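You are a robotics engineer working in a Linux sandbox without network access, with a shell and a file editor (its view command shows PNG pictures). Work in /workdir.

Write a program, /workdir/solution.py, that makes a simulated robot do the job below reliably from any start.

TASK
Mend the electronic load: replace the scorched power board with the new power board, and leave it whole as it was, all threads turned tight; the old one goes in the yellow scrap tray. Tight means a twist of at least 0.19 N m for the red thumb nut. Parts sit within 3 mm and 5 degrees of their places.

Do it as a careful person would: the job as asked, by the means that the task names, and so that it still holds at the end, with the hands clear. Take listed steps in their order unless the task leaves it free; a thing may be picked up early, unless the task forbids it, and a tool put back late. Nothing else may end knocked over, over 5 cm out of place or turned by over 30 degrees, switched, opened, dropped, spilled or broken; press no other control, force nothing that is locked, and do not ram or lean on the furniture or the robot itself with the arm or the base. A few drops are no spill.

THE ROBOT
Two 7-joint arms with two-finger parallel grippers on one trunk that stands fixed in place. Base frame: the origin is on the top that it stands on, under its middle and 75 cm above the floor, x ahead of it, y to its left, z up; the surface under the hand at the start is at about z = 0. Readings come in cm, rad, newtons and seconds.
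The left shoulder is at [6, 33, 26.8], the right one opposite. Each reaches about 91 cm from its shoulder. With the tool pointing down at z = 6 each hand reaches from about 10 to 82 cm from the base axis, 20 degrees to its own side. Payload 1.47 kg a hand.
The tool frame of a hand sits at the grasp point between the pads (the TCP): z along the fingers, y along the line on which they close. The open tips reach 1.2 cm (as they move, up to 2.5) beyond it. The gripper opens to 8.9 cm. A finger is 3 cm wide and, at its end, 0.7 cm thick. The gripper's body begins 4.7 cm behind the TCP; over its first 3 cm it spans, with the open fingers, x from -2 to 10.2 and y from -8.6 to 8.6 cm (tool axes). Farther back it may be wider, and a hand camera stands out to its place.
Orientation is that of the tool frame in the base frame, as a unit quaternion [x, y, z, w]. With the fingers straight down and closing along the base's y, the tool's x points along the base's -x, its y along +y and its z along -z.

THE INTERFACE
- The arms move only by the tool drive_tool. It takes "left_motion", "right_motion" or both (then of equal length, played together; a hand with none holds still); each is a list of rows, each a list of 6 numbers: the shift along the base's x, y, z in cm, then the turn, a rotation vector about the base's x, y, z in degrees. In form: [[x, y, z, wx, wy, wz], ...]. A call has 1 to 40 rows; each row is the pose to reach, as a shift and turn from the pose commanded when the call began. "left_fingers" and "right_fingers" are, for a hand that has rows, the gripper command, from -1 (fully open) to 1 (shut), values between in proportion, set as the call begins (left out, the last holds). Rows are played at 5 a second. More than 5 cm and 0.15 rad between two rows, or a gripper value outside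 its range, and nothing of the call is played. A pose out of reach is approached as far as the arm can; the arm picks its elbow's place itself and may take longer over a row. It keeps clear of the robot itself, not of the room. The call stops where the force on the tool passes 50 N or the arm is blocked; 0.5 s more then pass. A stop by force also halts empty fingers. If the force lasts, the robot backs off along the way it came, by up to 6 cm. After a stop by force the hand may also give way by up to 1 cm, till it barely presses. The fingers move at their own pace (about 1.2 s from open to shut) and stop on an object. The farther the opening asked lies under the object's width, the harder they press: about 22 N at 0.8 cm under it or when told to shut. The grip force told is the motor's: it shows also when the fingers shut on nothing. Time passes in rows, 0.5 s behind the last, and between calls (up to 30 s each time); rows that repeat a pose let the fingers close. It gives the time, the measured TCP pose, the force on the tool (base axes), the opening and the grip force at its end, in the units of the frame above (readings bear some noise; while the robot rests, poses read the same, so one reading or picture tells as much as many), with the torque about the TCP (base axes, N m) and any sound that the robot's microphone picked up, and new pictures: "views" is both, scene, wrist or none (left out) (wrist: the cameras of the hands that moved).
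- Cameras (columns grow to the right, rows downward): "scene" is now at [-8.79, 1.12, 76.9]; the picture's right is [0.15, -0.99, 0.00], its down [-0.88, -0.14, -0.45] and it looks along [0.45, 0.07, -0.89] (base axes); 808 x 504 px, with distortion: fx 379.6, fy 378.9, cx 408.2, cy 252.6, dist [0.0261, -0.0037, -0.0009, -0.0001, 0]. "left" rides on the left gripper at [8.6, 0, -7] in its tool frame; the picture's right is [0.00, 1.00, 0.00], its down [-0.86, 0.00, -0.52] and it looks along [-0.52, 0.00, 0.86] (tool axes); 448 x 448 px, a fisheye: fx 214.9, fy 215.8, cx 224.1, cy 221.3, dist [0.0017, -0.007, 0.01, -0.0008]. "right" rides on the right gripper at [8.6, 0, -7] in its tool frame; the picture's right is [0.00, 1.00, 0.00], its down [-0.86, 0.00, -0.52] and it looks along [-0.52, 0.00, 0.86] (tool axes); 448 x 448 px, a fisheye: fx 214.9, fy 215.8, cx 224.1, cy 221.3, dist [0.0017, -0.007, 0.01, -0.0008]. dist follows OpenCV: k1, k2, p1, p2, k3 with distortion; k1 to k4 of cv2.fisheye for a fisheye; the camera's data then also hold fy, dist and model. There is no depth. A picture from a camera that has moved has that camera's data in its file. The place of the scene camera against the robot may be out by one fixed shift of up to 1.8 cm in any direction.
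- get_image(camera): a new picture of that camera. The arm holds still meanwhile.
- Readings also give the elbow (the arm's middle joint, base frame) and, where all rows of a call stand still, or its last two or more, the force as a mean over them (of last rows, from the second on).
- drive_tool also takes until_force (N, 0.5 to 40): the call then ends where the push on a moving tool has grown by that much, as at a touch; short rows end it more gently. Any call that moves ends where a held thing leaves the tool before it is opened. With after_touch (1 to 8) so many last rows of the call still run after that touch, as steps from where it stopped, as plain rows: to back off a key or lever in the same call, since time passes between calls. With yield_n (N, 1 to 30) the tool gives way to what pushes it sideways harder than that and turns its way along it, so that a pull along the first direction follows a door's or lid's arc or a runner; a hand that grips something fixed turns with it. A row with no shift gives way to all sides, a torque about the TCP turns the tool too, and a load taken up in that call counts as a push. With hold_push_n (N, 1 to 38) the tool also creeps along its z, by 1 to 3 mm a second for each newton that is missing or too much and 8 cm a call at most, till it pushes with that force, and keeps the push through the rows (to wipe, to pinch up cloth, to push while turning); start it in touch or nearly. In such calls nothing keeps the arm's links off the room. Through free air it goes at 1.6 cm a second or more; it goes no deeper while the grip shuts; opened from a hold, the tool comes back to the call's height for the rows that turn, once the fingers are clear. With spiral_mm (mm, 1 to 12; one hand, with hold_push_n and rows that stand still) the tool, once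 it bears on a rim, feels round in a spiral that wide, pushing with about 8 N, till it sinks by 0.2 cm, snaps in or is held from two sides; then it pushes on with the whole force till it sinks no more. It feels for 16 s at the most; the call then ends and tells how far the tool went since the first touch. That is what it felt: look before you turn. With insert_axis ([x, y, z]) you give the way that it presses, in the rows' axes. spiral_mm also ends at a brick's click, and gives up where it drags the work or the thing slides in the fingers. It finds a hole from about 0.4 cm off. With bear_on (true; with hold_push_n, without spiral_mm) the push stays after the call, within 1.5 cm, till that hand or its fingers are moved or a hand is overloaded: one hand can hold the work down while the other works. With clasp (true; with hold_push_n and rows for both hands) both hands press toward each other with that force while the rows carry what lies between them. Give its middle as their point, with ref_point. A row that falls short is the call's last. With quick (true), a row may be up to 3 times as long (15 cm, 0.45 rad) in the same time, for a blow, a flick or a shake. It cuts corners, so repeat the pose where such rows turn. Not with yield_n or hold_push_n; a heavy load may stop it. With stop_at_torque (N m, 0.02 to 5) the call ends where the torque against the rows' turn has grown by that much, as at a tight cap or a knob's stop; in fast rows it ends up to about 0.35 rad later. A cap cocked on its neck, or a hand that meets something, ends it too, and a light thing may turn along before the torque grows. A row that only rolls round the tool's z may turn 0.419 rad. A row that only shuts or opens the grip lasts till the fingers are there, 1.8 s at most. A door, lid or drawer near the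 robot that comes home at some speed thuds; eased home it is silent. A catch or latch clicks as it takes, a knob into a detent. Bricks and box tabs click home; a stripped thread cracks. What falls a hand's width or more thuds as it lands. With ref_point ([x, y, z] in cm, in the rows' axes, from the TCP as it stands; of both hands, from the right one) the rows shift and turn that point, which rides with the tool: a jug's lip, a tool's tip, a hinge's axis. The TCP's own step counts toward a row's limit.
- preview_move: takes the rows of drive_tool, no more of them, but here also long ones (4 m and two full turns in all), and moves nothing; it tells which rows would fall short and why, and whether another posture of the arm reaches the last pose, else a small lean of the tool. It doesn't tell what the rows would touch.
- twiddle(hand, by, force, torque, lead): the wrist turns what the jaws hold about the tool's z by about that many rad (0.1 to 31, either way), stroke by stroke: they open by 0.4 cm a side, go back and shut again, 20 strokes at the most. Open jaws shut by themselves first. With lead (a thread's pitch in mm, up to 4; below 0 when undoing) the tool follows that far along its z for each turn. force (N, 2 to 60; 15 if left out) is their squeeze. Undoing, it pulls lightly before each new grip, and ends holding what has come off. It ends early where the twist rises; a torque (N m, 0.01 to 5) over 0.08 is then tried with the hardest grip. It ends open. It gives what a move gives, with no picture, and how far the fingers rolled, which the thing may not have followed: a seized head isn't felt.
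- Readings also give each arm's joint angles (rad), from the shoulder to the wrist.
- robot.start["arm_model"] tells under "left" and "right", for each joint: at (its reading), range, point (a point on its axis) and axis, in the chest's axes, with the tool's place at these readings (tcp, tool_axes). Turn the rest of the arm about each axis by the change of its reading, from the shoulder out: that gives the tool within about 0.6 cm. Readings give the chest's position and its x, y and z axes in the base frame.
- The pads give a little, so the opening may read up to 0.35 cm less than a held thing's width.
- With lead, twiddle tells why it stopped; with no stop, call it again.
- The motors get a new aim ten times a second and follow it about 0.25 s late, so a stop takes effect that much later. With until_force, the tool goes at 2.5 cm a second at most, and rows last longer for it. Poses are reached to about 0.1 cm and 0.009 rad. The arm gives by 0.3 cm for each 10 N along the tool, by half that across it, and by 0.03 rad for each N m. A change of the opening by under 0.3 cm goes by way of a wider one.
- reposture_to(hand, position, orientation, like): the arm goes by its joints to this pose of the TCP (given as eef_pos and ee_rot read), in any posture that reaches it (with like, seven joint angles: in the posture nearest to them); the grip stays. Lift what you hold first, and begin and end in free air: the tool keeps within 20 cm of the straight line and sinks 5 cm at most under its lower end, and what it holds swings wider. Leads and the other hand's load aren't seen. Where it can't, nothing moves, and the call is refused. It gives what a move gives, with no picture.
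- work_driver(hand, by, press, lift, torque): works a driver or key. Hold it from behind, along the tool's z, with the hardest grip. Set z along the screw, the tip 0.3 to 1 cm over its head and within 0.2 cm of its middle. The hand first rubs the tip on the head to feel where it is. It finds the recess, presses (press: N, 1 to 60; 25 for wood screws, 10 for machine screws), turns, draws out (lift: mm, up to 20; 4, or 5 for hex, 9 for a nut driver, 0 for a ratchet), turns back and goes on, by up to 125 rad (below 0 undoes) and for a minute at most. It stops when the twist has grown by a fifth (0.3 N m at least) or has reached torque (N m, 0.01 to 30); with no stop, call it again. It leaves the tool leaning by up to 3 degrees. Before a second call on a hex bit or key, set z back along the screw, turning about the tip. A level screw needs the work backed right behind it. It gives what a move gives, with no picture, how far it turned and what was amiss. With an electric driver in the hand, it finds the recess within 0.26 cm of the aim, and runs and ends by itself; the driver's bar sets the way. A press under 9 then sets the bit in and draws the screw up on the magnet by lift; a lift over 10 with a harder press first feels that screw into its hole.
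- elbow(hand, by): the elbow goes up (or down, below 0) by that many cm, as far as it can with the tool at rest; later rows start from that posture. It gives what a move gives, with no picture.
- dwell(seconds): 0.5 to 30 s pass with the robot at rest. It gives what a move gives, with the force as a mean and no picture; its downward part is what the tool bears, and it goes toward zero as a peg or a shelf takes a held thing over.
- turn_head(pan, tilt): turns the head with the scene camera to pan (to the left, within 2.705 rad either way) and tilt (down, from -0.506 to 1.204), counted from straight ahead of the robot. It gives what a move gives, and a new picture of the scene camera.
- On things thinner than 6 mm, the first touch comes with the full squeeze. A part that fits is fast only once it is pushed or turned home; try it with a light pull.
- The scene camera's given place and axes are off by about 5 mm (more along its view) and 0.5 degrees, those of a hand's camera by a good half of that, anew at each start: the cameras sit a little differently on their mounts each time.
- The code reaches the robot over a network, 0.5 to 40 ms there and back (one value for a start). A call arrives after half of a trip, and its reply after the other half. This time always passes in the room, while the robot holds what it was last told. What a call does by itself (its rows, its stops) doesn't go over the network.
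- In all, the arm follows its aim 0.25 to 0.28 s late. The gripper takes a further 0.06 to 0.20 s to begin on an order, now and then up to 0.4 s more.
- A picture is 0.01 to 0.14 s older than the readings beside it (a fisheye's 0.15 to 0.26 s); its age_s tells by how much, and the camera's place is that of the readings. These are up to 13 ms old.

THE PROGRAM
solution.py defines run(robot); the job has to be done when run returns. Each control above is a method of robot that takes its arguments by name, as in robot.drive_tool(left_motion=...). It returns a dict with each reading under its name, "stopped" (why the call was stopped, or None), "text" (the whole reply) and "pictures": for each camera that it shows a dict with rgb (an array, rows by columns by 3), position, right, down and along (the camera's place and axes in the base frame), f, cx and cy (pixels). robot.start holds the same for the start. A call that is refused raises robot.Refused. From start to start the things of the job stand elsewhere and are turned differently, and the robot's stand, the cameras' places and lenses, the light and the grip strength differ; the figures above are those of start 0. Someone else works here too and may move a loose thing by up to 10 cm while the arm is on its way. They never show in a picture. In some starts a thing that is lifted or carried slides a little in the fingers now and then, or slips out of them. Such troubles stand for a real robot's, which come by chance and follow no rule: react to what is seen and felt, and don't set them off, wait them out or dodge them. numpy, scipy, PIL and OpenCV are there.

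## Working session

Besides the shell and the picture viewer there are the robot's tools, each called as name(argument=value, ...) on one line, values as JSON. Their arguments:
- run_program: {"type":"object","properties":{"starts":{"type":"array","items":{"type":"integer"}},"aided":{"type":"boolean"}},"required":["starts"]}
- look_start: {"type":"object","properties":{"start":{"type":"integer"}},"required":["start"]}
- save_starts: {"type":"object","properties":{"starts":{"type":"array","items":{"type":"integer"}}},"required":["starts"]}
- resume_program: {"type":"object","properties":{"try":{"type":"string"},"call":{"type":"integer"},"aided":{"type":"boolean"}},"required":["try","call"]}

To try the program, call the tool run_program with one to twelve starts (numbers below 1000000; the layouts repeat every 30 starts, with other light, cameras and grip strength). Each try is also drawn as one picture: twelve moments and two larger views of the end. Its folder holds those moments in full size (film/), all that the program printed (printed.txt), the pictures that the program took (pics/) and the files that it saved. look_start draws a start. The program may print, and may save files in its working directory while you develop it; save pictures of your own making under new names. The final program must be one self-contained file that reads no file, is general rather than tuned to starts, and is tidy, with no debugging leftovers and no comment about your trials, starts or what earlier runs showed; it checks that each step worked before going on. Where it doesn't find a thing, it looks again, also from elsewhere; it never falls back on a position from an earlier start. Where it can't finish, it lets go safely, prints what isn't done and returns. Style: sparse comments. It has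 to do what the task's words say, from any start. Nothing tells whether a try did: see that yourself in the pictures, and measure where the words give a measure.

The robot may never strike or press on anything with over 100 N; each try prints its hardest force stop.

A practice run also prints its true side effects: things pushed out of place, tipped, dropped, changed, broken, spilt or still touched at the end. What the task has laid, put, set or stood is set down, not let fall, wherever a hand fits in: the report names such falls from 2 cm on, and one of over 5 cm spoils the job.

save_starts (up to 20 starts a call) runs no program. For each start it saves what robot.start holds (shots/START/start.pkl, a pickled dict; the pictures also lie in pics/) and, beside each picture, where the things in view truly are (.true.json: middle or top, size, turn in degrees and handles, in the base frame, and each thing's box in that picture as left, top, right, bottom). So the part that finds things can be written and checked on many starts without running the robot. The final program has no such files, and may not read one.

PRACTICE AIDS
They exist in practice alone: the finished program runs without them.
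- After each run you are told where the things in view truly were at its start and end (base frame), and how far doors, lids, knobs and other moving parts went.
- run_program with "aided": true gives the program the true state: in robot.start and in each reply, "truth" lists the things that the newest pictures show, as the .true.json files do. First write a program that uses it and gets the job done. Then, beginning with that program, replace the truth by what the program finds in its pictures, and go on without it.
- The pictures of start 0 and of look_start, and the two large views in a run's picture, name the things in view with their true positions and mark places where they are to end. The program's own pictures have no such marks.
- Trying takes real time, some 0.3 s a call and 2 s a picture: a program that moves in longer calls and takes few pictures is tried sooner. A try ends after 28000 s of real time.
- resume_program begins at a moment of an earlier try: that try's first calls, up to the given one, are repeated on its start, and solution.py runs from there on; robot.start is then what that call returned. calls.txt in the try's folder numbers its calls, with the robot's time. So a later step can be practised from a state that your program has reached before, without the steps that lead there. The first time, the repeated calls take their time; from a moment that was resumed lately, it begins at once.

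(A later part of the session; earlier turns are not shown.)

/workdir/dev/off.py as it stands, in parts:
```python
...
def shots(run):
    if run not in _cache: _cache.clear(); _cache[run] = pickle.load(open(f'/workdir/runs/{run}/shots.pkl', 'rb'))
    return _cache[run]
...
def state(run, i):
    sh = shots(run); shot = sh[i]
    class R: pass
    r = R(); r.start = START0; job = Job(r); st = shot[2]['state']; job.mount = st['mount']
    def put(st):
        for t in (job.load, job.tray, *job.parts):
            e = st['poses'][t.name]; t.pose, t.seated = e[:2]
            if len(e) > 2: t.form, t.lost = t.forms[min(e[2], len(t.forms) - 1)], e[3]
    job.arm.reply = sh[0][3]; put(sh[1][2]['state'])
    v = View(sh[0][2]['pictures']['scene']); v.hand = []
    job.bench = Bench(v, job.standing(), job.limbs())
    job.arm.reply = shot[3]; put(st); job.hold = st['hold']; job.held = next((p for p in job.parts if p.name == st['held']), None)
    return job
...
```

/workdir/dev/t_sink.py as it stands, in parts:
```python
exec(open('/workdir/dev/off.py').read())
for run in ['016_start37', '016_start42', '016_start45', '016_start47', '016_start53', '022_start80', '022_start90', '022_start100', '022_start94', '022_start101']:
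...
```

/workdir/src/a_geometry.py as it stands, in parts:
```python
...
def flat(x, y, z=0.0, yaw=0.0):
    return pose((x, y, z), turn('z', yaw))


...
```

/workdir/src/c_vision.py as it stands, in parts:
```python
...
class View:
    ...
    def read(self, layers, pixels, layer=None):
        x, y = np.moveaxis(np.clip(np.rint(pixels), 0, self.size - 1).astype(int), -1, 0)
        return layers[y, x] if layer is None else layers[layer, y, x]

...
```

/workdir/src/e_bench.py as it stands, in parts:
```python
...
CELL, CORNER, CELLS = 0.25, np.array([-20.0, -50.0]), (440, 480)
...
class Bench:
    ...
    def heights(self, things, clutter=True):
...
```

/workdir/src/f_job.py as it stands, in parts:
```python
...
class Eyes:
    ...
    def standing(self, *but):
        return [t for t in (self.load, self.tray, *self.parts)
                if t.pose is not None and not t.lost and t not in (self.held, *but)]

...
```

run_program(starts=[187,164,165,170,172,203,177,181,190,191,197,176])

```text
start 187: the program ran to its end; ended at 1096 s after 676 calls; force stops 0; side effects: none; picture: runs/031_start187/film.png
truly, at the start (base frame, cm): new power board middle [18.3, 29.5, 0.9], turned 71.0 degrees; heat sink middle [32.4, 29.0, 6.5], turned -90.0 degrees; cooling fan middle [32.4, 29.0, 9.0], turned -90.0 degrees; white spacer middle [32.4, 23.4, 6.9], turned -90.0 degrees; red thumb nut middle [32.4, 34.6, 9.4], turned -90.0 degrees; red thumb nut middle [32.4, 23.4, 9.4], turned -90.0 degrees; scorched power board middle [31.0, 29.0, 5.5], turned -90.0 degrees; scrap top [12.7, 11.0, 0.4], turned -94.0 degrees; orange cube relay middle [35.5, 1.1, 2.9], turned -90.0 degrees; round buzzer middle [40.5, 1.1, 1.9], turned -90.0 degrees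; red driver module middle [30.5, 1.1, 2.1], turned -90.0 degrees; purple driver module middle [40.5, -4.1, 2.1], turned -90.0 degrees; three-way terminal middle [35.5, -4.1, 2.1], turned -90.0 degrees; blue cube relay middle [25.5, 1.1, 2.9], turned -90.0 degrees; four-way terminal middle [30.5, -4.1, 2.1], turned -90.0 degrees; foam pad middle [30.5, -1.5, 0.8], turned -90.0 degrees
truly, at the end (base frame, cm): new power board middle [31.1, 29.0, 5.5], turned -90.0 degrees; heat sink middle [32.4, 29.1, 6.5], turned -90.0 degrees; cooling fan middle [32.5, 29.0, 9.0], turned -90.0 degrees; white spacer middle [32.5, 23.5, 6.9], turned -69.0 degrees; red thumb nut middle [32.4, 34.6, 9.4], turned 4.0 degrees; red thumb nut middle [32.4, 23.4, 9.4], turned 134.0 degrees; scorched power board middle [13.4, 10.9, 1.3], turned -95.0 degrees; scrap top [12.7, 11.0, 0.4], turned -94.0 degrees; four-way terminal middle [30.5, -4.1, 2.1], turned -90.0 degrees; yellow flat fuse middle [25.5, -4.1, 2.1], turned -90.0 degrees; three-way terminal middle [35.5, -4.1, 2.1], turned -90.0 degrees; blue cube relay middle [25.5, 1.1, 2.9], turned -90.0 degrees; orange cube relay middle [35.5, 1.1, 2.9], turned -90.0 degrees; red driver module middle [30.5, 1.1, 2.1], turned -90.0 degrees; foam pad middle [30.5, -1.5, 0.8], turned -90.0 degrees; two-way terminal middle [20.5, -4.1, 2.1], turned -90.0 degrees
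new board: the new board needs another grip
The load is mended.

start 164: the program ran to its end; ended at 829 s after 573 calls; force stops 0; side effects: none; picture: runs/031_start164/film.png
truly, at the start (base frame, cm): new power board middle [33.9, 3.8, 0.9], turned -106.0 degrees; heat sink middle [37.4, 19.0, 6.5], turned -90.0 degrees; cooling fan middle [37.4, 19.0, 9.0], turned -90.0 degrees; white spacer middle [37.4, 13.4, 6.9], turned -90.0 degrees; red thumb nut middle [37.4, 24.6, 9.4], turned -90.0 degrees; red thumb nut middle [37.4, 13.4, 9.4], turned -90.0 degrees; scorched power board middle [36.0, 19.0, 5.5], turned -90.0 degrees; scrap top [21.9, 14.3, 0.4], turned 89.0 degrees; orange cube relay middle [40.5, -8.9, 2.9], turned -90.0 degrees; round buzzer middle [45.5, -8.9, 1.9], turned -90.0 degrees; electronic load middle [36.0, 19.0, 4.6], turned -90.0 degrees; red driver module middle [35.5, -8.9, 2.1], turned -90.0 degrees; purple driver module middle [45.5, -14.1, 2.1], turned -90.0 degrees; three-way terminal middle [40.5, -14.1, 2.1], turned -90.0 degrees; blue cube relay middle [30.5, -8.9, 2.9], turned -90.0 degrees; four-way terminal middle [35.5, -14.1, 2.1], turned -90.0 degrees
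truly, at the end (base frame, cm): new power board middle [35.9, 19.0, 5.5], turned -90.0 degrees; heat sink middle [37.3, 19.0, 6.5], turned -91.0 degrees; cooling fan middle [37.3, 18.9, 9.0], turned -91.0 degrees; white spacer middle [37.2, 13.4, 6.9], turned -90.0 degrees; red thumb nut middle [37.3, 24.6, 9.4], turned 150.0 degrees; red thumb nut middle [37.3, 13.4, 9.4], turned 114.0 degrees; scorched power board middle [22.7, 14.3, 1.3], turned -91.0 degrees; scrap top [21.9, 14.3, 0.4], turned 89.0 degrees; blue cube relay middle [30.5, -8.9, 2.9], turned -90.0 degrees; blue cube relay middle [25.5, -8.9, 2.9], turned -90.0 degrees; yellow flat fuse middle [30.5, -14.1, 2.1], turned -90.0 degrees; red driver module middle [35.5, -8.9, 2.1], turned -90.0 degrees; two-way terminal middle [25.5, -14.1, 2.1], turned -90.0 degrees; four-way terminal middle [35.5, -14.1, 2.1], turned -90.0 degrees; orange cube relay middle [40.5, -8.9, 2.9], turned -90.0 degrees; foam pad middle [35.5, -11.5, 0.8], turned -90.0 degrees
The load is mended.

start 165: the program ran to its end; ended at 1108 s after 687 calls; force stops 0; side effects: none; picture: runs/031_start165/film.png
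truly, at the start (base frame, cm): new power board middle [9.0, 17.2, 0.9], turned 150.0 degrees; heat sink middle [32.4, 29.0, 6.5], turned -90.0 degrees; cooling fan middle [32.4, 29.0, 9.0], turned -90.0 degrees; white spacer middle [32.4, 34.6, 6.9], turned -90.0 degrees; white spacer middle [32.4, 23.4, 6.9], turned -90.0 degrees; red thumb nut middle [32.4, 34.6, 9.4], turned -90.0 degrees; red thumb nut middle [32.4, 23.4, 9.4], turned -90.0 degrees; scorched power board middle [31.0, 29.0, 5.5], turned -90.0 degrees; scrap top [38.0, 14.0, 0.4], turned -90.0 degrees; orange cube relay middle [35.5, 1.1, 2.9], turned -90.0 degrees; round buzzer middle [40.5, 1.1, 1.9], turned -90.0 degrees; purple driver module middle [40.5, -4.1, 2.1], turned -90.0 degrees; red driver module middle [30.5, 1.1, 2.1], turned -90.0 degrees; three-way terminal middle [35.5, -4.1, 2.1], turned -90.0 degrees; blue cube relay middle [25.5, 1.1, 2.9], turned -90.0 degrees; four-way terminal middle [30.5, -4.1, 2.1], turned -90.0 degrees
truly, at the end (base frame, cm): new power board middle [31.1, 28.9, 5.5], turned -90.0 degrees; heat sink middle [32.4, 29.0, 6.5], turned -90.0 degrees; cooling fan middle [32.5, 29.0, 9.0], turned -90.0 degrees; white spacer middle [32.4, 34.5, 6.9], turned -70.0 degrees; white spacer middle [32.4, 23.3, 6.9], turned -51.0 degrees; red thumb nut middle [32.4, 34.5, 9.4], turned -119.0 degrees; red thumb nut middle [32.4, 23.3, 9.4], turned 109.0 degrees; scorched power board middle [38.8, 13.9, 1.3], turned -90.0 degrees; scrap top [38.0, 14.0, 0.4], turned -90.0 degrees; four-way terminal middle [30.5, -4.1, 2.1], turned -90.0 degrees; yellow flat fuse middle [25.5, -4.1, 2.1], turned -90.0 degrees; three-way terminal middle [35.5, -4.1, 2.1], turned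 -90.0 degrees; blue cube relay middle [25.5, 1.1, 2.9], turned -90.0 degrees; orange cube relay middle [35.5, 1.1, 2.9], turned -90.0 degrees; red driver module middle [30.5, 1.1, 2.1], turned -90.0 degrees; foam pad middle [30.5, -1.5, 0.8], turned -90.0 degrees
The load is mended.

start 170: the program ran to its end; ended at 797 s after 541 calls; force stops 0; side effects: none; picture: runs/031_start170/film.png
truly, at the start (base frame, cm): new power board middle [17.3, 9.2, 0.9], turned -81.0 degrees; heat sink middle [32.4, 24.0, 6.5], turned -90.0 degrees; cooling fan middle [32.4, 24.0, 9.0], turned -90.0 degrees; white spacer middle [32.4, 18.4, 6.9], turned -90.0 degrees; red thumb nut middle [32.4, 29.6, 9.4], turned -90.0 degrees; red thumb nut middle [32.4, 18.4, 9.4], turned -90.0 degrees; scorched power board middle [31.0, 24.0, 5.5], turned -90.0 degrees; scrap top [38.0, 9.0, 0.4], turned -90.0 degrees; round buzzer middle [40.5, -3.9, 1.9], turned -90.0 degrees; orange cube relay middle [35.5, -3.9, 2.9], turned -90.0 degrees; purple driver module middle [40.5, -9.1, 2.1], turned -90.0 degrees; yellow scrap tray middle [38.0, 9.0, 1.4], turned -90.0 degrees; three-way terminal middle [35.5, -9.1, 2.1], turned -90.0 degrees; red driver module middle [30.5, -3.9, 2.1], turned -90.0 degrees; four-way terminal middle [30.5, -9.1, 2.1], turned -90.0 degrees; foam pad middle [30.5, -6.5, 0.8], turned -90.0 degrees
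truly, at the end (base frame, cm): new power board middle [31.0, 24.0, 5.5], turned -90.0 degrees; heat sink middle [32.4, 24.0, 6.5], turned -91.0 degrees; cooling fan middle [32.4, 24.0, 9.0], turned -90.0 degrees; white spacer middle [32.3, 18.4, 6.9], turned -89.0 degrees; red thumb nut middle [32.4, 29.6, 9.4], turned -23.0 degrees; red thumb nut middle [32.4, 18.4, 9.4], turned 151.0 degrees; scorched power board middle [39.2, 8.9, 1.3], turned -90.0 degrees; scrap top [38.0, 9.0, 0.4], turned -90.0 degrees; four-way terminal middle [30.5, -9.1, 2.1], turned -90.0 degrees; blue cube relay middle [25.5, -3.9, 2.9], turned -90.0 degrees; yellow flat fuse middle [25.5, -9.1, 2.1], turned -90.0 degrees; orange cube relay middle [35.5, -3.9, 2.9], turned -90.0 degrees; red driver module middle [30.5, -3.9, 2.1], turned -90.0 degrees; three-way terminal middle [35.5, -9.1, 2.1], turned -90.0 degrees; foam pad middle [30.5, -6.5, 0.8], turned -90.0 degrees; blue cube relay middle [20.5, -3.9, 2.9], turned -90.0 degrees
The load is mended.

start 172: the program ran to its end; ended at 808 s after 541 calls; force stops 0; side effects: none; picture: runs/031_start172/film.png
truly, at the start (base frame, cm): new power board middle [18.0, 9.2, 0.9], turned -14.0 degrees; heat sink middle [32.4, 19.0, 6.5], turned -90.0 degrees; cooling fan middle [32.4, 19.0, 9.0], turned -90.0 degrees; white spacer middle [32.4, 13.4, 6.9], turned -90.0 degrees; red thumb nut middle [32.4, 24.6, 9.4], turned -90.0 degrees; red thumb nut middle [32.4, 13.4, 9.4], turned -90.0 degrees; scorched power board middle [31.0, 19.0, 5.5], turned -90.0 degrees; scrap top [38.0, 4.0, 0.4], turned -90.0 degrees; electronic load leaflet middle [60.7, 17.9, 13.3], turned -92.0 degrees; yellow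 scrap tray middle [38.0, 4.0, 1.4], turned -90.0 degrees; round buzzer middle [40.5, -8.9, 1.9], turned -90.0 degrees; orange cube relay middle [35.5, -8.9, 2.9], turned -90.0 degrees; purple driver module middle [40.5, -14.1, 2.1], turned -90.0 degrees; three-way terminal middle [35.5, -14.1, 2.1], turned -90.0 degrees; red driver module middle [30.5, -8.9, 2.1], turned -90.0 degrees; electronic load middle [31.0, 19.0, 4.6], turned -90.0 degrees
truly, at the end (base frame, cm): new power board middle [30.9, 19.0, 5.5], turned -90.0 degrees; heat sink middle [32.4, 19.0, 6.5], turned -90.0 degrees; cooling fan middle [32.3, 19.1, 9.0], turned -90.0 degrees; white spacer middle [32.3, 13.4, 6.9], turned -90.0 degrees; red thumb nut middle [32.3, 24.6, 9.4], turned -82.0 degrees; red thumb nut middle [32.4, 13.4, 9.4], turned -96.0 degrees; scorched power board middle [39.1, 4.0, 1.3], turned -90.0 degrees; scrap top [38.0, 4.0, 0.4], turned -90.0 degrees; blue cube relay middle [25.5, -8.9, 2.9], turned -90.0 degrees; orange cube relay middle [35.5, -8.9, 2.9], turned -90.0 degrees; red driver module middle [30.5, -8.9, 2.1], turned -90.0 degrees; four-way terminal middle [30.5, -14.1, 2.1], turned -90.0 degrees; yellow flat fuse middle [25.5, -14.1, 2.1], turned -90.0 degrees; blue cube relay middle [20.5, -8.9, 2.9], turned -90.0 degrees; foam pad middle [30.5, -11.5, 0.8], turned -90.0 degrees; three-way terminal middle [35.5, -14.1, 2.1], turned -90.0 degrees
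heat sink: the hand did not get where it was sent
The load is mended.

start 203: the program ran to its end; ended at 533 s after 388 calls; force stops 0; side effects: none; picture: runs/031_start203/film.png
truly, at the start (base frame, cm): new power board middle [3.6, 12.1, 0.9], turned 6.0 degrees; heat sink middle [27.4, 19.0, 6.5], turned -90.0 degrees; cooling fan middle [27.4, 19.0, 9.0], turned -90.0 degrees; white spacer middle [27.4, 24.6, 6.9], turned -90.0 degrees; white spacer middle [27.4, 13.4, 6.9], turned -90.0 degrees; red thumb nut middle [27.4, 24.6, 9.4], turned -90.0 degrees; red thumb nut middle [27.4, 13.4, 9.4], turned -90.0 degrees; scorched power board middle [26.0, 19.0, 5.5], turned -90.0 degrees; scrap top [24.0, 3.0, 0.4], turned -94.0 degrees; electronic load leaflet middle [45.3, 17.3, 13.3], turned -94.0 degrees; round buzzer middle [35.5, -8.9, 1.9], turned -90.0 degrees; orange cube relay middle [30.5, -8.9, 2.9], turned -90.0 degrees; purple driver module middle [35.5, -14.1, 2.1], turned -90.0 degrees; three-way terminal middle [30.5, -14.1, 2.1], turned -90.0 degrees; red driver module middle [25.5, -8.9, 2.1], turned -90.0 degrees; yellow scrap tray middle [24.0, 3.0, 1.4], turned -94.0 degrees
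truly, at the end (base frame, cm): new power board middle [26.0, 18.9, 5.5], turned -90.0 degrees; heat sink middle [27.4, 19.0, 6.5], turned -90.0 degrees; cooling fan middle [8.0, -11.9, 0.9], turned -90.0 degrees; white spacer middle [9.3, -1.5, 1.2], turned -60.0 degrees; white spacer middle [27.4, 13.4, 6.9], turned -50.0 degrees; red thumb nut middle [14.0, -3.0, 1.0], turned -101.0 degrees; red thumb nut middle [13.1, 3.0, 1.0], turned 23.0 degrees; scorched power board middle [25.2, 2.8, 1.3], turned -93.0 degrees; scrap top [24.0, 3.0, 0.4], turned -94.0 degrees; orange cube relay middle [30.5, -8.9, 2.9], turned -90.0 degrees; red driver module middle [25.5, -8.9, 2.1], turned -90.0 degrees; round buzzer middle [35.5, -8.9, 1.9], turned -90.0 degrees; three-way terminal middle [30.5, -14.1, 2.1], turned -90.0 degrees; blue cube relay middle [20.5, -8.9, 2.9], turned -90.0 degrees; four-way terminal middle [25.5, -14.1, 2.1], turned -90.0 degrees; purple driver module middle [35.5, -14.1, 2.1], turned -90.0 degrees
left spacer: the left spacer is out of reach
left spacer: the left spacer is out of reach
left spacer: the left spacer is out of reach
left spacer: the left spacer is out of reach
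left spacer: the left spacer is out of reach
left spacer: the left spacer is out of reach
Not done: fit the left spacer, fit the fan, screw on the right nut, screw on the left nut.

start 177: the program ran to its end; ended at 956 s after 658 calls; force stops 0; side effects: none; picture: runs/031_start177/film.png
truly, at the start (base frame, cm): new power board middle [33.8, 1.6, 0.9], turned -94.0 degrees; heat sink middle [37.4, 19.0, 6.5], turned -90.0 degrees; cooling fan middle [37.4, 19.0, 9.0], turned -90.0 degrees; white spacer middle [37.4, 13.4, 6.9], turned -90.0 degrees; red thumb nut middle [37.4, 24.6, 9.4], turned -90.0 degrees; red thumb nut middle [37.4, 13.4, 9.4], turned -90.0 degrees; scorched power board middle [36.0, 19.0, 5.5], turned -90.0 degrees; scrap top [22.0, 13.8, 0.4], turned 164.0 degrees; orange cube relay middle [40.5, -8.9, 2.9], turned -90.0 degrees; round buzzer middle [45.5, -8.9, 1.9], turned -90.0 degrees; purple driver module middle [45.5, -14.1, 2.1], turned -90.0 degrees; electronic load leaflet middle [53.5, 19.1, 13.3], turned -90.0 degrees; three-way terminal middle [40.5, -14.1, 2.1], turned -90.0 degrees; red driver module middle [35.5, -8.9, 2.1], turned -90.0 degrees; four-way terminal middle [35.5, -14.1, 2.1], turned -90.0 degrees; blue cube relay middle [30.5, -8.9, 2.9], turned -90.0 degrees
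truly, at the end (base frame, cm): new power board middle [36.0, 18.9, 5.5], turned -90.0 degrees; heat sink middle [37.4, 18.9, 6.5], turned -90.0 degrees; cooling fan middle [37.4, 18.9, 9.0], turned -91.0 degrees; white spacer middle [37.3, 13.3, 6.9], turned -51.0 degrees; red thumb nut middle [37.4, 24.5, 9.4], turned 34.0 degrees; red thumb nut middle [37.3, 13.3, 9.4], turned 115.0 degrees; scorched power board middle [21.8, 12.8, 1.3], turned 176.0 degrees; scrap top [22.0, 13.8, 0.4], turned 164.0 degrees; blue cube relay middle [30.5, -8.9, 2.9], turned -90.0 degrees; blue cube relay middle [25.5, -8.9, 2.9], turned -90.0 degrees; yellow flat fuse middle [30.5, -14.1, 2.1], turned -90.0 degrees; red driver module middle [35.5, -8.9, 2.1], turned -90.0 degrees; two-way terminal middle [25.5, -14.1, 2.1], turned -90.0 degrees; four-way terminal middle [35.5, -14.1, 2.1], turned -90.0 degrees; orange cube relay middle [40.5, -8.9, 2.9], turned -90.0 degrees; foam pad middle [35.5, -11.5, 0.8], turned -90.0 degrees
new board: it slipped out of the fingers
fan: it slipped out of the fingers
The load is mended.

start 181: the program ran to its end; ended at 807 s after 552 calls; force stops 0; side effects: none; picture: runs/031_start181/film.png
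truly, at the start (base frame, cm): new power board middle [20.8, 24.5, 0.9], turned 56.0 degrees; heat sink middle [37.4, 19.0, 6.5], turned -90.0 degrees; cooling fan middle [37.4, 19.0, 9.0], turned -90.0 degrees; red thumb nut middle [37.4, 24.6, 9.4], turned -90.0 degrees; red thumb nut middle [37.4, 13.4, 9.4], turned -90.0 degrees; scorched power board middle [36.0, 19.0, 5.5], turned -90.0 degrees; scrap top [43.0, 4.0, 0.4], turned -90.0 degrees; orange cube relay middle [40.5, -8.9, 2.9], turned -90.0 degrees; electronic load leaflet middle [63.6, 15.2, 13.3], turned -84.0 degrees; yellow scrap tray middle [43.0, 4.0, 1.4], turned -90.0 degrees; round buzzer middle [45.5, -8.9, 1.9], turned -90.0 degrees; red driver module middle [35.5, -8.9, 2.1], turned -90.0 degrees; purple driver module middle [45.5, -14.1, 2.1], turned -90.0 degrees; three-way terminal middle [40.5, -14.1, 2.1], turned -90.0 degrees; blue cube relay middle [30.5, -8.9, 2.9], turned -90.0 degrees; electronic load middle [36.0, 19.0, 4.6], turned -90.0 degrees
truly, at the end (base frame, cm): new power board middle [36.0, 19.0, 5.5], turned -90.0 degrees; heat sink middle [37.4, 19.1, 6.5], turned -90.0 degrees; cooling fan middle [37.4, 19.1, 9.0], turned -90.0 degrees; white spacer middle [37.4, 13.3, 6.9], turned -51.0 degrees; red thumb nut middle [37.4, 24.6, 9.4], turned -37.0 degrees; red thumb nut middle [37.4, 13.4, 9.4], turned 155.0 degrees; scorched power board middle [44.1, 4.1, 1.3], turned -90.0 degrees; scrap top [43.0, 4.0, 0.4], turned -90.0 degrees; blue cube relay middle [30.5, -8.9, 2.9], turned -90.0 degrees; blue cube relay middle [25.5, -8.9, 2.9], turned -90.0 degrees; yellow flat fuse middle [30.5, -14.1, 2.1], turned -90.0 degrees; red driver module middle [35.5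, -8.9, 2.1], turned -90.0 degrees; two-way terminal middle [25.5, -14.1, 2.1], turned -90.0 degrees; four-way terminal middle [35.5, -14.1, 2.1], turned -90.0 degrees; orange cube relay middle [40.5, -8.9, 2.9], turned -90.0 degrees; foam pad middle [35.5, -11.5, 0.8], turned -90.0 degrees
fan: it slipped out of the fingers
The load is mended.

start 190: the program ran to its end; ended at 828 s after 556 calls; force stops 0; side effects: none; picture: runs/031_start190/film.png
truly, at the start (base frame, cm): new power board middle [25.2, 3.0, 0.9], turned 129.0 degrees; heat sink middle [37.4, 19.0, 6.5], turned -90.0 degrees; cooling fan middle [37.4, 19.0, 9.0], turned -90.0 degrees; red thumb nut middle [37.4, 24.6, 9.4], turned -90.0 degrees; red thumb nut middle [37.4, 13.4, 9.4], turned -90.0 degrees; scorched power board middle [36.0, 19.0, 5.5], turned -90.0 degrees; scrap top [43.0, 4.0, 0.4], turned -90.0 degrees; orange cube relay middle [40.5, -8.9, 2.9], turned -90.0 degrees; round buzzer middle [45.5, -8.9, 1.9], turned -90.0 degrees; yellow scrap tray middle [43.0, 4.0, 1.4], turned -90.0 degrees; red driver module middle [35.5, -8.9, 2.1], turned -90.0 degrees; purple driver module middle [45.5, -14.1, 2.1], turned -90.0 degrees; electronic load middle [36.0, 19.0, 4.6], turned -90.0 degrees; three-way terminal middle [40.5, -14.1, 2.1], turned -90.0 degrees; electronic load leaflet middle [61.8, 20.4, 13.3], turned -90.0 degrees; blue cube relay middle [30.5, -8.9, 2.9], turned -90.0 degrees
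truly, at the end (base frame, cm): new power board middle [36.0, 18.9, 5.5], turned -91.0 degrees; heat sink middle [37.4, 19.0, 6.5], turned -91.0 degrees; cooling fan middle [37.5, 18.9, 9.0], turned -90.0 degrees; white spacer middle [37.3, 13.4, 6.9], turned 130.0 degrees; red thumb nut middle [37.4, 24.5, 9.4], turned 91.0 degrees; red thumb nut middle [37.3, 13.3, 9.4], turned 155.0 degrees; scorched power board middle [44.1, 3.9, 1.3], turned -90.0 degrees; scrap top [43.0, 4.0, 0.4], turned -90.0 degrees; blue cube relay middle [30.5, -8.9, 2.9], turned -90.0 degrees; blue cube relay middle [25.5, -8.9, 2.9], turned -90.0 degrees; yellow flat fuse middle [30.5, -14.1, 2.1], turned -90.0 degrees; red driver module middle [35.5, -8.9, 2.1], turned -90.0 degrees; two-way terminal middle [25.5, -14.1, 2.1], turned -90.0 degrees; four-way terminal middle [35.5, -14.1, 2.1], turned -90.0 degrees; orange cube relay middle [40.5, -8.9, 2.9], turned -90.0 degrees; foam pad middle [35.5, -11.5, 0.8], turned -90.0 degrees
The load is mended.

start 191: the program ran to its end; ended at 781 s after 540 calls; force stops 0; side effects: none; picture: runs/031_start191/film.png
truly, at the start (base frame, cm): new power board middle [17.8, 20.8, 0.9], turned -137.0 degrees; heat sink middle [37.4, 19.0, 6.5], turned -90.0 degrees; cooling fan middle [37.4, 19.0, 9.0], turned -90.0 degrees; white spacer middle [37.4, 13.4, 6.9], turned -90.0 degrees; red thumb nut middle [37.4, 24.6, 9.4], turned -90.0 degrees; red thumb nut middle [37.4, 13.4, 9.4], turned -90.0 degrees; scorched power board middle [36.0, 19.0, 5.5], turned -90.0 degrees; scrap top [43.0, 4.0, 0.4], turned -90.0 degrees; orange cube relay middle [40.5, -8.9, 2.9], turned -90.0 degrees; electronic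 load middle [36.0, 19.0, 4.6], turned -90.0 degrees; round buzzer middle [45.5, -8.9, 1.9], turned -90.0 degrees; purple driver module middle [45.5, -14.1, 2.1], turned -90.0 degrees; red driver module middle [35.5, -8.9, 2.1], turned -90.0 degrees; yellow scrap tray middle [43.0, 4.0, 1.4], turned -90.0 degrees; three-way terminal middle [40.5, -14.1, 2.1], turned -90.0 degrees; blue cube relay middle [30.5, -8.9, 2.9], turned -90.0 degrees
truly, at the end (base frame, cm): new power board middle [36.0, 19.0, 5.5], turned -90.0 degrees; heat sink middle [37.4, 19.0, 6.5], turned -91.0 degrees; cooling fan middle [37.5, 19.0, 9.0], turned -90.0 degrees; white spacer middle [37.4, 13.4, 6.9], turned -30.0 degrees; red thumb nut middle [37.4, 24.6, 9.4], turned 177.0 degrees; red thumb nut middle [37.4, 13.4, 9.4], turned 155.0 degrees; scorched power board middle [44.1, 4.0, 1.3], turned -90.0 degrees; scrap top [43.0, 4.0, 0.4], turned -90.0 degrees; blue cube relay middle [30.5, -8.9, 2.9], turned -90.0 degrees; blue cube relay middle [25.5, -8.9, 2.9], turned -90.0 degrees; yellow flat fuse middle [30.5, -14.1, 2.1], turned -90.0 degrees; red driver module middle [35.5, -8.9, 2.1], turned -90.0 degrees; two-way terminal middle [25.5, -14.1, 2.1], turned -90.0 degrees; four-way terminal middle [35.5, -14.1, 2.1], turned -90.0 degrees; orange cube relay middle [40.5, -8.9, 2.9], turned -90.0 degrees; foam pad middle [35.5, -11.5, 0.8], turned -90.0 degrees
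The load is mended.

start 197: the program ran to its end; ended at 478 s after 345 calls; force stops 0; side effects: none; picture: runs/031_start197/film.png
truly, at the start (base frame, cm): heat sink middle [27.4, 19.0, 6.5], turned -90.0 degrees; cooling fan middle [27.4, 19.0, 9.0], turned -90.0 degrees; red thumb nut middle [27.4, 24.6, 9.4], turned -90.0 degrees; red thumb nut middle [27.4, 13.4, 9.4], turned -90.0 degrees; scorched power board middle [26.0, 19.0, 5.5], turned -90.0 degrees; scrap top [33.0, 4.0, 0.4], turned -90.0 degrees; electronic load leaflet middle [57.8, 16.2, 13.3], turned -91.0 degrees; yellow scrap tray middle [33.0, 4.0, 1.4], turned -90.0 degrees; electronic load middle [26.0, 19.0, 4.6], turned -90.0 degrees; round buzzer middle [35.5, -8.9, 1.9], turned -90.0 degrees; orange cube relay middle [30.5, -8.9, 2.9], turned -90.0 degrees; purple driver module middle [35.5, -14.1, 2.1], turned -90.0 degrees; red driver module middle [25.5, -8.9, 2.1], turned -90.0 degrees; three-way terminal middle [30.5, -14.1, 2.1], turned -90.0 degrees; foam pad middle [25.5, -11.5, 0.8], turned -90.0 degrees; blue cube relay middle [20.5, -8.9, 2.9], turned -90.0 degrees
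truly, at the end (base frame, cm): new power board middle [-3.7, 23.4, 0.9], turned -131.0 degrees; heat sink middle [17.1, 5.0, 1.3], turned -45.0 degrees; cooling fan middle [8.1, -12.0, 0.9], turned -90.0 degrees; white spacer middle [13.0, 1.0, 1.2], turned 0.0 degrees; white spacer middle [7.0, 9.1, 1.2], turned 12.0 degrees; red thumb nut middle [16.0, -2.9, 1.0], turned -47.0 degrees; red thumb nut middle [14.9, 15.0, 1.0], turned 24.0 degrees; scorched power board middle [34.1, 4.1, 1.3], turned -90.0 degrees; scrap top [33.0, 4.0, 0.4], turned -90.0 degrees; orange cube relay middle [30.5, -8.9, 2.9], turned -90.0 degrees; red driver module middle [25.5, -8.9, 2.1], turned -90.0 degrees; round buzzer middle [35.5, -8.9, 1.9], turned -90.0 degrees; three-way terminal middle [30.5, -14.1, 2.1], turned -90.0 degrees; blue cube relay middle [20.5, -8.9, 2.9], turned -90.0 degrees; four-way terminal middle [25.5, -14.1, 2.1], turned -90.0 degrees; purple driver module middle [35.5, -14.1, 2.1], turned -90.0 degrees
new board: there is no room for the new board
new board: there is no room for the new board
new board: there is no room for the new board
new board: there is no room for the new board
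new board: there is no room for the new board
new board: there is no room for the new board
Not done: fit the new board, fit the heat sink, fit the right spacer, fit the left spacer, fit the fan, screw on the right nut, screw on the left nut.

start 176: the program ran to its end; ended at 809 s after 557 calls; force stops 0; side effects: none; picture: runs/031_start176/film.png
truly, at the start (base frame, cm): new power board middle [17.9, 5.6, 0.9], turned 119.0 degrees; heat sink middle [37.4, 19.0, 6.5], turned -90.0 degrees; cooling fan middle [37.4, 19.0, 9.0], turned -90.0 degrees; red thumb nut middle [37.4, 24.6, 9.4], turned -90.0 degrees; red thumb nut middle [37.4, 13.4, 9.4], turned -90.0 degrees; scorched power board middle [36.0, 19.0, 5.5], turned -90.0 degrees; scrap top [43.0, 4.0, 0.4], turned -90.0 degrees; electronic load leaflet middle [61.3, 13.9, 13.3], turned -88.0 degrees; yellow scrap tray middle [43.0, 4.0, 1.4], turned -90.0 degrees; orange cube relay middle [40.5, -8.9, 2.9], turned -90.0 degrees; round buzzer middle [45.5, -8.9, 1.9], turned -90.0 degrees; red driver module middle [35.5, -8.9, 2.1], turned -90.0 degrees; electronic load middle [36.0, 19.0, 4.6], turned -90.0 degrees; purple driver module middle [45.5, -14.1, 2.1], turned -90.0 degrees; three-way terminal middle [40.5, -14.1, 2.1], turned -90.0 degrees; blue cube relay middle [30.5, -8.9, 2.9], turned -90.0 degrees
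truly, at the end (base frame, cm): new power board middle [36.0, 18.9, 5.5], turned -91.0 degrees; heat sink middle [37.3, 18.8, 6.5], turned -92.0 degrees; cooling fan middle [37.4, 18.9, 9.0], turned -92.0 degrees; white spacer middle [37.2, 13.2, 6.9], turned -52.0 degrees; red thumb nut middle [37.5, 24.4, 9.4], turned 160.0 degrees; red thumb nut middle [37.2, 13.2, 9.4], turned 153.0 degrees; scorched power board middle [44.1, 3.9, 1.3], turned -90.0 degrees; scrap top [43.0, 4.0, 0.4], turned -90.0 degrees; blue cube relay middle [30.5, -8.9, 2.9], turned -90.0 degrees; blue cube relay middle [25.5, -8.9, 2.9], turned -90.0 degrees; yellow flat fuse middle [30.5, -14.1, 2.1], turned -90.0 degrees; red driver module middle [35.5, -8.9, 2.1], turned -90.0 degrees; two-way terminal middle [25.5, -14.1, 2.1], turned -90.0 degrees; four-way terminal middle [35.5, -14.1, 2.1], turned -90.0 degrees; orange cube relay middle [40.5, -8.9, 2.9], turned -90.0 degrees; foam pad middle [35.5, -11.5, 0.8], turned -90.0 degrees
right spacer: the hand did not get where it was sent
The load is mended.
```

```bash
cd /workdir; echo 203; grep -n -i "left spacer\|left nut" runs/031_start203/notes.txt | cut -c1-200 | head -40; sed -n '/STEP take off the left spacer/,/STEP take off the right spacer/p' runs/031_start203/notes.txt | cut -c1-200; sed -n '/STEP fit the left spacer/,$p' runs/031_start203/notes.txt | cut -c1-200 | head -20; echo 197; sed -n '1,/STEP take off the left nut/p' runs/031_start197/notes.txt | cut -c1-220;  sed -n '/STEP fit the new/,$p' runs/031_start197/notes.txt | cut -c1-200 | head -50
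```

```text
203
21:  26    5   35.5 STEP take off the left nut
22:  27    5   35.5 arc left nut [   0.   -254.52  -38.52]
23:  27    5   35.5 grasp left nut [-254.52    0.  ]
41: 108    7  155.6 hold left nut [0.11 0.15] [ 0.17 -0.01 -0.21] [-0.    1.49  0.  ]
44: 110    7  159.9 lower left nut True 0.0 [0.07 0.35]
46: 114    8  163.7 spot left nut [1.03] [14.   -3.07  0.  ] -40.2 0.07
84: 214   14  306.9 STEP take off the left spacer
85: 215   14  306.9 grasp left spacer [270.   0.   0.   0.]
93: 230   16  328.6 hold left spacer [0.15 0.15] [ 0.02 -0.01 -0.04] [ 0.01 -0.1   0.  ]
96: 232   16  333.4 lower left spacer True -0.09 [-0.06  0.31]
98: 236   17  337.4 spot left spacer [0.35 0.19 0.25 0.   0.   0.29 0.26] [10.92  7.02  0.  ] -45.5 0.08
99: 236   17  337.4 hunt left spacer
102: 240   18  339.8 spot left spacer [0.79] [10.87  7.02 -0.  ] -43.5 0.13
199: 365   37  497.7 STEP fit the left spacer
200: 367   37  497.7 grasp left spacer [0 0 0 0]
204: 372   38  502.9 spot left spacer [0.34 0.28 0.24 0.   0.3  0.25 0.28] [10.94  7.02  0.  ] -45.1 0.07
205: 372   38  502.9 hunt left spacer
208: 376   39  505.3 spot left spacer [0.8] [10.91  6.99 -0.  ] -37.7 0.04
209: 378   39  505.3 grasp left spacer [0 0 0 0]
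213: 383   40  510.6 spot left spacer [0.08 0.67 0.   0.29 0.22] [ 9.24 -1.53  0.  ] 0.5 8.69
214: 383   40  510.6 TROUBLE left spacer the left spacer is out of reach
215: 384   40  515.0 TROUBLE left spacer the left spacer is out of reach
216: 385   40  519.1 TROUBLE left spacer the left spacer is out of reach
217: 386   40  523.3 TROUBLE left spacer the left spacer is out of reach
218: 386   40  523.3 TROUBLE left spacer the left spacer is out of reach
219: 386   40  523.3 TROUBLE left spacer the left spacer is out of reach
 214   14  306.9 STEP take off the left spacer
 215   14  306.9 grasp left spacer [270.   0.   0.   0.]
 216   14  306.9 travel 0 21 top 12.7
 217   14  312.3 go [27.43 24.46 12.7 ] -90 err [ 0.29  0.82 -1.31] [-0.32  0.   -0.1 ] None
 219   14  314.4 go [27.43 24.46 12.1 ] -90 err [0.89 0.22 0.23] [-0.32  0.   -0.18] None
 220   15  314.4 spot load [0.6  0.64 0.64 0.2  0.25 0.   0.11] [26.   18.88  0.  ] 0.0 0.07
 221   15  316.5 go [27.41 24.47 11.6 ] -90 err [0.78 1.01 0.03] [-0.16  0.    0.15] None
 228   15  322.7 travel 0 24 top 13.6
 229   15  328.6 go [10.99  7.01  7.01] -45 err [ 0.58  0.12 -0.4 ] [ 0.15  0.06 -0.03] None
 230   16  328.6 hold left spacer [0.15 0.15] [ 0.02 -0.01 -0.04] [ 0.01 -0.1   0.  ]
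 230   16  328.6 vacant 220 0.0
 231   16  329.9 go [10.99  7.01  6.51] -45 err [0.58 0.22 0.5 ] [ 0.15  0.06 -0.03] None
 232   16  333.4 lower left spacer True -0.09 [-0.06  0.31]
 235   16  337.4 go [10.99  7.01  6.32] -45 err [ 0.17 -0.49  0.5 ] [ 0.11  0.05 -0.13] None
 236   17  337.4 spot left spacer [0.35 0.19 0.25 0.   0.   0.29 0.26] [10.92  7.02  0.  ] -45.5 0.08
 236   17  337.4 hunt left spacer
 238   17  337.4 travel 0 6 top 16.0
 239   17  339.8 go [14.42 10.54 16.  ] -20 err [ 0.12 -1.65 -0.9 ] [-0.23  0.04  0.3 ] None
 240   18  339.8 spot left spacer [0.79] [10.87  7.02 -0.  ] -43.5 0.13
 240   18  339.8 STEP take off the right spacer
 365   37  497.7 STEP fit the left spacer
 367   37  497.7 grasp left spacer [0 0 0 0]
 368   37  497.7 travel 0 10 top 12.7
 369   37  500.8 go [10.87  7.02  7.15] -45 err [2.16 0.32 0.39] [-0.15 -0.06 -0.29] None
 371   37  502.9 go [10.87  7.02  6.4 ] -45 err [0.56 0.92 0.03] [-0.26 -0.02  0.22] None
 372   38  502.9 spot left spacer [0.34 0.28 0.24 0.   0.3  0.25 0.28] [10.94  7.02  0.  ] -45.1 0.07
 372   38  502.9 hunt left spacer
 374   38  502.9 travel 0 6 top 16.0
 375   38  505.3 go [14.29 10.56 16.  ] -20 err [-0.52 -1.73 -0.8 ] [ 0.32 -0.17  0.08] None
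 376   39  505.3 spot left spacer [0.8] [10.91  6.99 -0.  ] -37.7 0.04
 378   39  505.3 grasp left spacer [0 0 0 0]
 379   39  505.3 travel 0 6 top 16.0
 380   39  508.4 go [10.91  6.99  7.54] -45 err [0.02 0.45 0.69] [ 0.   -0.    0.12] None
 382   39  510.6 go [10.91  6.99  6.4 ] -45 err [-0.18  0.85  0.13] [ 0.   -0.    0.12] None
 383   40  510.6 spot left spacer [0.08 0.67 0.   0.29 0.22] [ 9.24 -1.53  0.  ] 0.5 8.69
 383   40  510.6 TROUBLE left spacer the left spacer is out of reach
 384   40  515.0 TROUBLE left spacer the left spacer is out of reach
 385   40  519.1 TROUBLE left spacer the left spacer is out of reach
 386   40  523.3 TROUBLE left spacer the left spacer is out of reach
 386   40  523.3 TROUBLE left spacer the left spacer is out of reach
197
   1   -1    3.9 go [ 34. -22.  37.] 0 err [-0.9  0.7 -0.3] [0. 0. 0.] None
   6    0   18.6 spot load [0.79 0.6  0.59 0.79 0.37 0.38] [26.08 19.09 -0.  ] 0.5 False
   6    0   18.6 spot scrap tray [0.7  0.7  0.7  0.73 0.73 0.7 ] [34.14  4.4   0.  ] -179.1 False
   6    0   18.6 spot new board [0.89 0.89 0.89 0.11 0.33 0.11] [ 4.04 17.17  0.  ] -40.5 False
   8    0   18.6 travel 0 22 top 37.0
   9    0   27.4 go [29.01 24.21 15.5 ] 10 err [-0.15 -0.49 -0.3 ] [ 0.24 -0.09 -0.36] None
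  10    1   27.4 cal view 0.83
  12    1   27.4 travel 0 5 top 15.5
  13    1   29.7 go [29.01 14.65 15.5 ] -10 err [-0.15 -0.02  0.4 ] [-0.24 -0.09 -0.1 ] None
  14    2   29.7 cal view 0.85
  16    2   29.7 travel 0 8 top 15.5
  17    2   32.6 go [32.71 19.95 15.5 ] -60 err [0.06 0.72 0.8 ] [-0.04  0.16  0.1 ] None
  18    3   32.6 cal view 0.81
  20    3   32.6 travel 0 7 top 15.5
  21    3   35.3 go [23.04 18.24 15.5 ] -100 err [0.22 0.08 0.1 ] [ 0.06 -0.25  0.18] None
  22    4   35.3 cal view 0.82
  24    4   35.3 travel 0 7 top 15.5
  25    4   38.0 go [29.18 14.7  15.5 ] -140 err [-0.17  0.42 -0.5 ] [-0.07 -0.15 -0.12] None
  26    5   38.0 cal view 0.73
  28    5   38.0 travel 0 6 top 15.5
  29    5   40.5 go [25.82 23.93 15.5 ] -180 err [-0.17 -0.3  -0.3 ] [-0.23  0.11  0.11] None
  30    6   40.5 cal view 0.72
  30    6   40.5 cal [-0.17 -0.19 -0.27] [-0.48 -0.37 -0.04] [25.95 19.04  0.  ] -0.14987616370127485 [0.82 0.84 0.8  0.81 0.73 0.71]
  30    6   40.5 STEP take off the left nut
 299   28  431.5 STEP fit the new board
 301   28  431.5 grasp new board [0 0 0 0]
 302   28  431.5 travel 0 19 top 9.0
 303   28  436.4 go [ 1.14 18.88  6.15] -41 err [ 0.08 -0.31  0.37] [-0.32  0.12 -0.08] None
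 304   29  436.4 spot new board [0.08 0.92 0.92 0.41 0.92 0.18 0.5 ] [-3.64 23.48 -0.  ] -40.9 9.33
 321   29  436.4 grasp new board [-90  24   0   0]
 322   29  436.4 travel 0 14 top 7.0
 323   29  441.8 go [-6.33 24.46  6.55] -131 err [ 0.23 -0.76  0.38] [ 0.26 -0.11 -0.05] None
 324   30  441.8 spot new board [0.91] [-3.58 23.52 -0.  ] -40.9 0.07
 325   30  443.0 go [-6.27 24.49  6.  ] -131 err [ 0.2  -0.47  0.14] [ 0.26 -0.11 -0.08] None
 329   30  447.4 TROUBLE new board there is no room for the new board
 331   30  449.8 TROUBLE new board there is no room for the new board
 333   30  452.2 TROUBLE new board there is no room for the new board
 335   30  454.6 TROUBLE new board there is no room for the new board
 337   30  457.0 TROUBLE new board there is no room for the new board
 338   30  457.0 TROUBLE new board there is no room for the new board
 343   30  471.7 go [-6.27 24.49  6.96] -131 err [-0.1   0.13 -0.1 ] [-0.27  0.08  0.01] None
 344   30  471.7 travel 0 22 top 20.0
 345   30  477.8 go [30. -8. 20.] 0 err [-0.1 -0.2  0.5] [ 0.11  0.23 -0.23] None
```

```bash
cd /workdir; for s in 172 176; do echo == $s; grep -B7 -A3 "did not get" runs/031_start$s/notes.txt | cut -c1-220; done
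```

```text
== 172
 313   33  456.6 hold heat sink [0.75 0.74] [-0.05  0.03  0.  ] [ 0.   -0.6  -0.01]
 313   33  456.6 spot load [0.98] [30.92 19.   -0.  ] 0.2 0.05
 314   33  457.8 go [32.34 19.   13.05] 0 err [ 0.33  0.43 -0.1 ] [ 0.23  0.11 -0.09] None
 315   33  460.5 lower heat sink True 2.91 [0.06 0.47]
 316   33  481.0 ODD [('the right tool went since the first touch', [-0.12, -0.15, -0.05])]
 316   33  481.0 spiral -0.05 None
 319   33  484.8 go [32.17 18.93 11.7 ] 1 err [-0.2  0.7 -1.3] [0.22 0.11 3.1 ] None
 319   33  484.8 TROUBLE heat sink the hand did not get where it was sent
 322   33  486.9 grasp heat sink [0 0 0 0]
 323   33  486.9 travel 0 3 top 14.6
 324   33  488.5 go [32.32 19.   12.08] 0 err [-0.14 -0.97  0.69] [ 0.   -0.23  0.14] None
== 176
 333   36  473.1 hold right spacer [0.22 0.23] [-0.03  0.01 -0.  ] [ 0.02  0.03 -0.  ]
 333   36  473.1 spot load [0.97] [36.11 18.89 -0.  ] -0.9 0.13
 334   36  474.3 go [37.38 13.32 12.89] -91 err [ 0.67  0.27 -0.1 ] [ 0.08  0.24 -0.13] None
 335   36  476.9 lower right spacer True 2.36 [0.17 0.27]
 336   36  496.9 ODD [('the right tool went since the first touch', [-0.09, -0.14, 0.0])]
 336   36  496.9 spiral 0.03 None
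 339   36  501.2 go [37.37 13.24 12.12] -92 err [ 3.  -3.4 -2.2] [-0.08  0.08  0.49] None
 339   36  501.2 TROUBLE right spacer the hand did not get where it was sent
 342   36  503.3 grasp right spacer [360.   0.   0.   0.]
 343   36  503.3 travel 0 3 top 14.9
 344   36  504.9 go [37.38 13.24 12.7 ] -91 err [ 0.18  0.5  -0.11] [-0.41 -0.08  0.03] None
```

View /workdir/runs/031_start197/film.png

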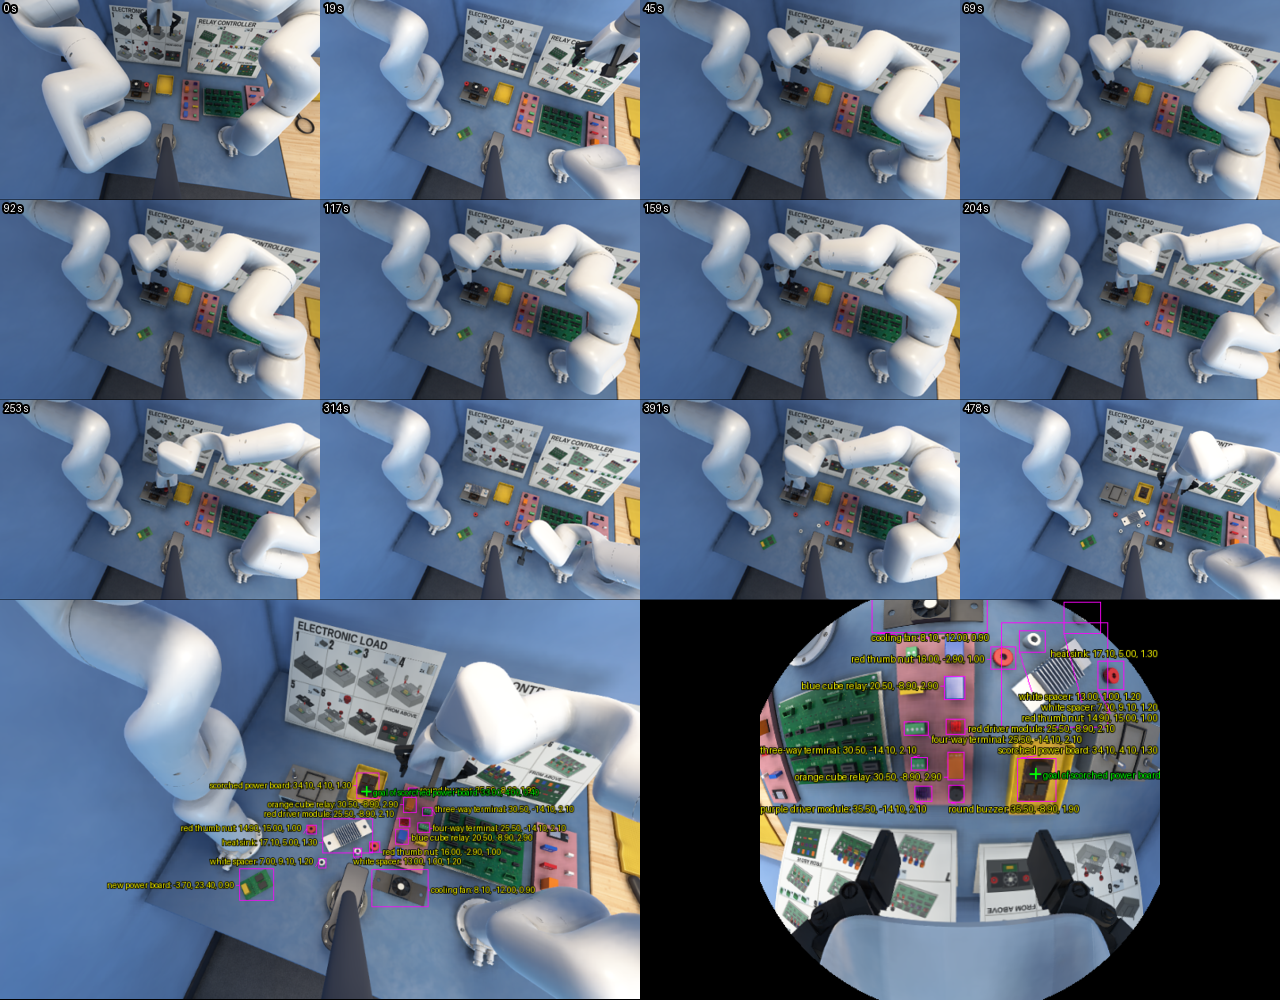

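```bash
cd /workdir; cat > /tmp/m.py <<'EOF'
exec(open('/workdir/dev/off.py').read())
out = []
for run, i in (('031_start203', 40), ('031_start197', 30)):
    job = state(run, i); b = job.bench
    if '203' in run: job.spacers[0].pose = flat(9.24, -1.53)
    h = b.heights(job.standing())
    img = np.zeros((*CELLS, 3), np.uint8); img[b.bare] = (200, 150, 90); img[b.fixed > 0] = (90, 90, 90); img[b.fixed > 6] = (255, 255, 255)
    img[(h > 0) & (b.heights(job.standing(), False) > 0)] = (0, 0, 255)
    img = img[::-1, ::-1][170:440, 110:400]
    img = cv2.resize(np.ascontiguousarray(img), None, fx=2, fy=2, interpolation=cv2.INTER_NEAREST)
    def px(x, y): return int((479 - (y + 50) * 4 - 110) * 2), int((439 - (x + 20) * 4 - 170) * 2)
    for x in range(-10, 45, 10):
        for y in range(-20, 41, 10): cv2.putText(img, f'{x},{y}', px(x, y), 0, 0.35, (0, 255, 255)); cv2.circle(img, px(x, y), 2, (0, 255, 255), -1)
    pic = cv2.resize(np.asarray(shots(run)[i][2]['pictures']['right']['rgb'])[..., ::-1], (540, 540))
    out.append(np.hstack([img, pic]))
cv2.imwrite('/tmp/maps.png', np.vstack(out))
EOF
python3 /tmp/m.py
```

```text
(no output)
```

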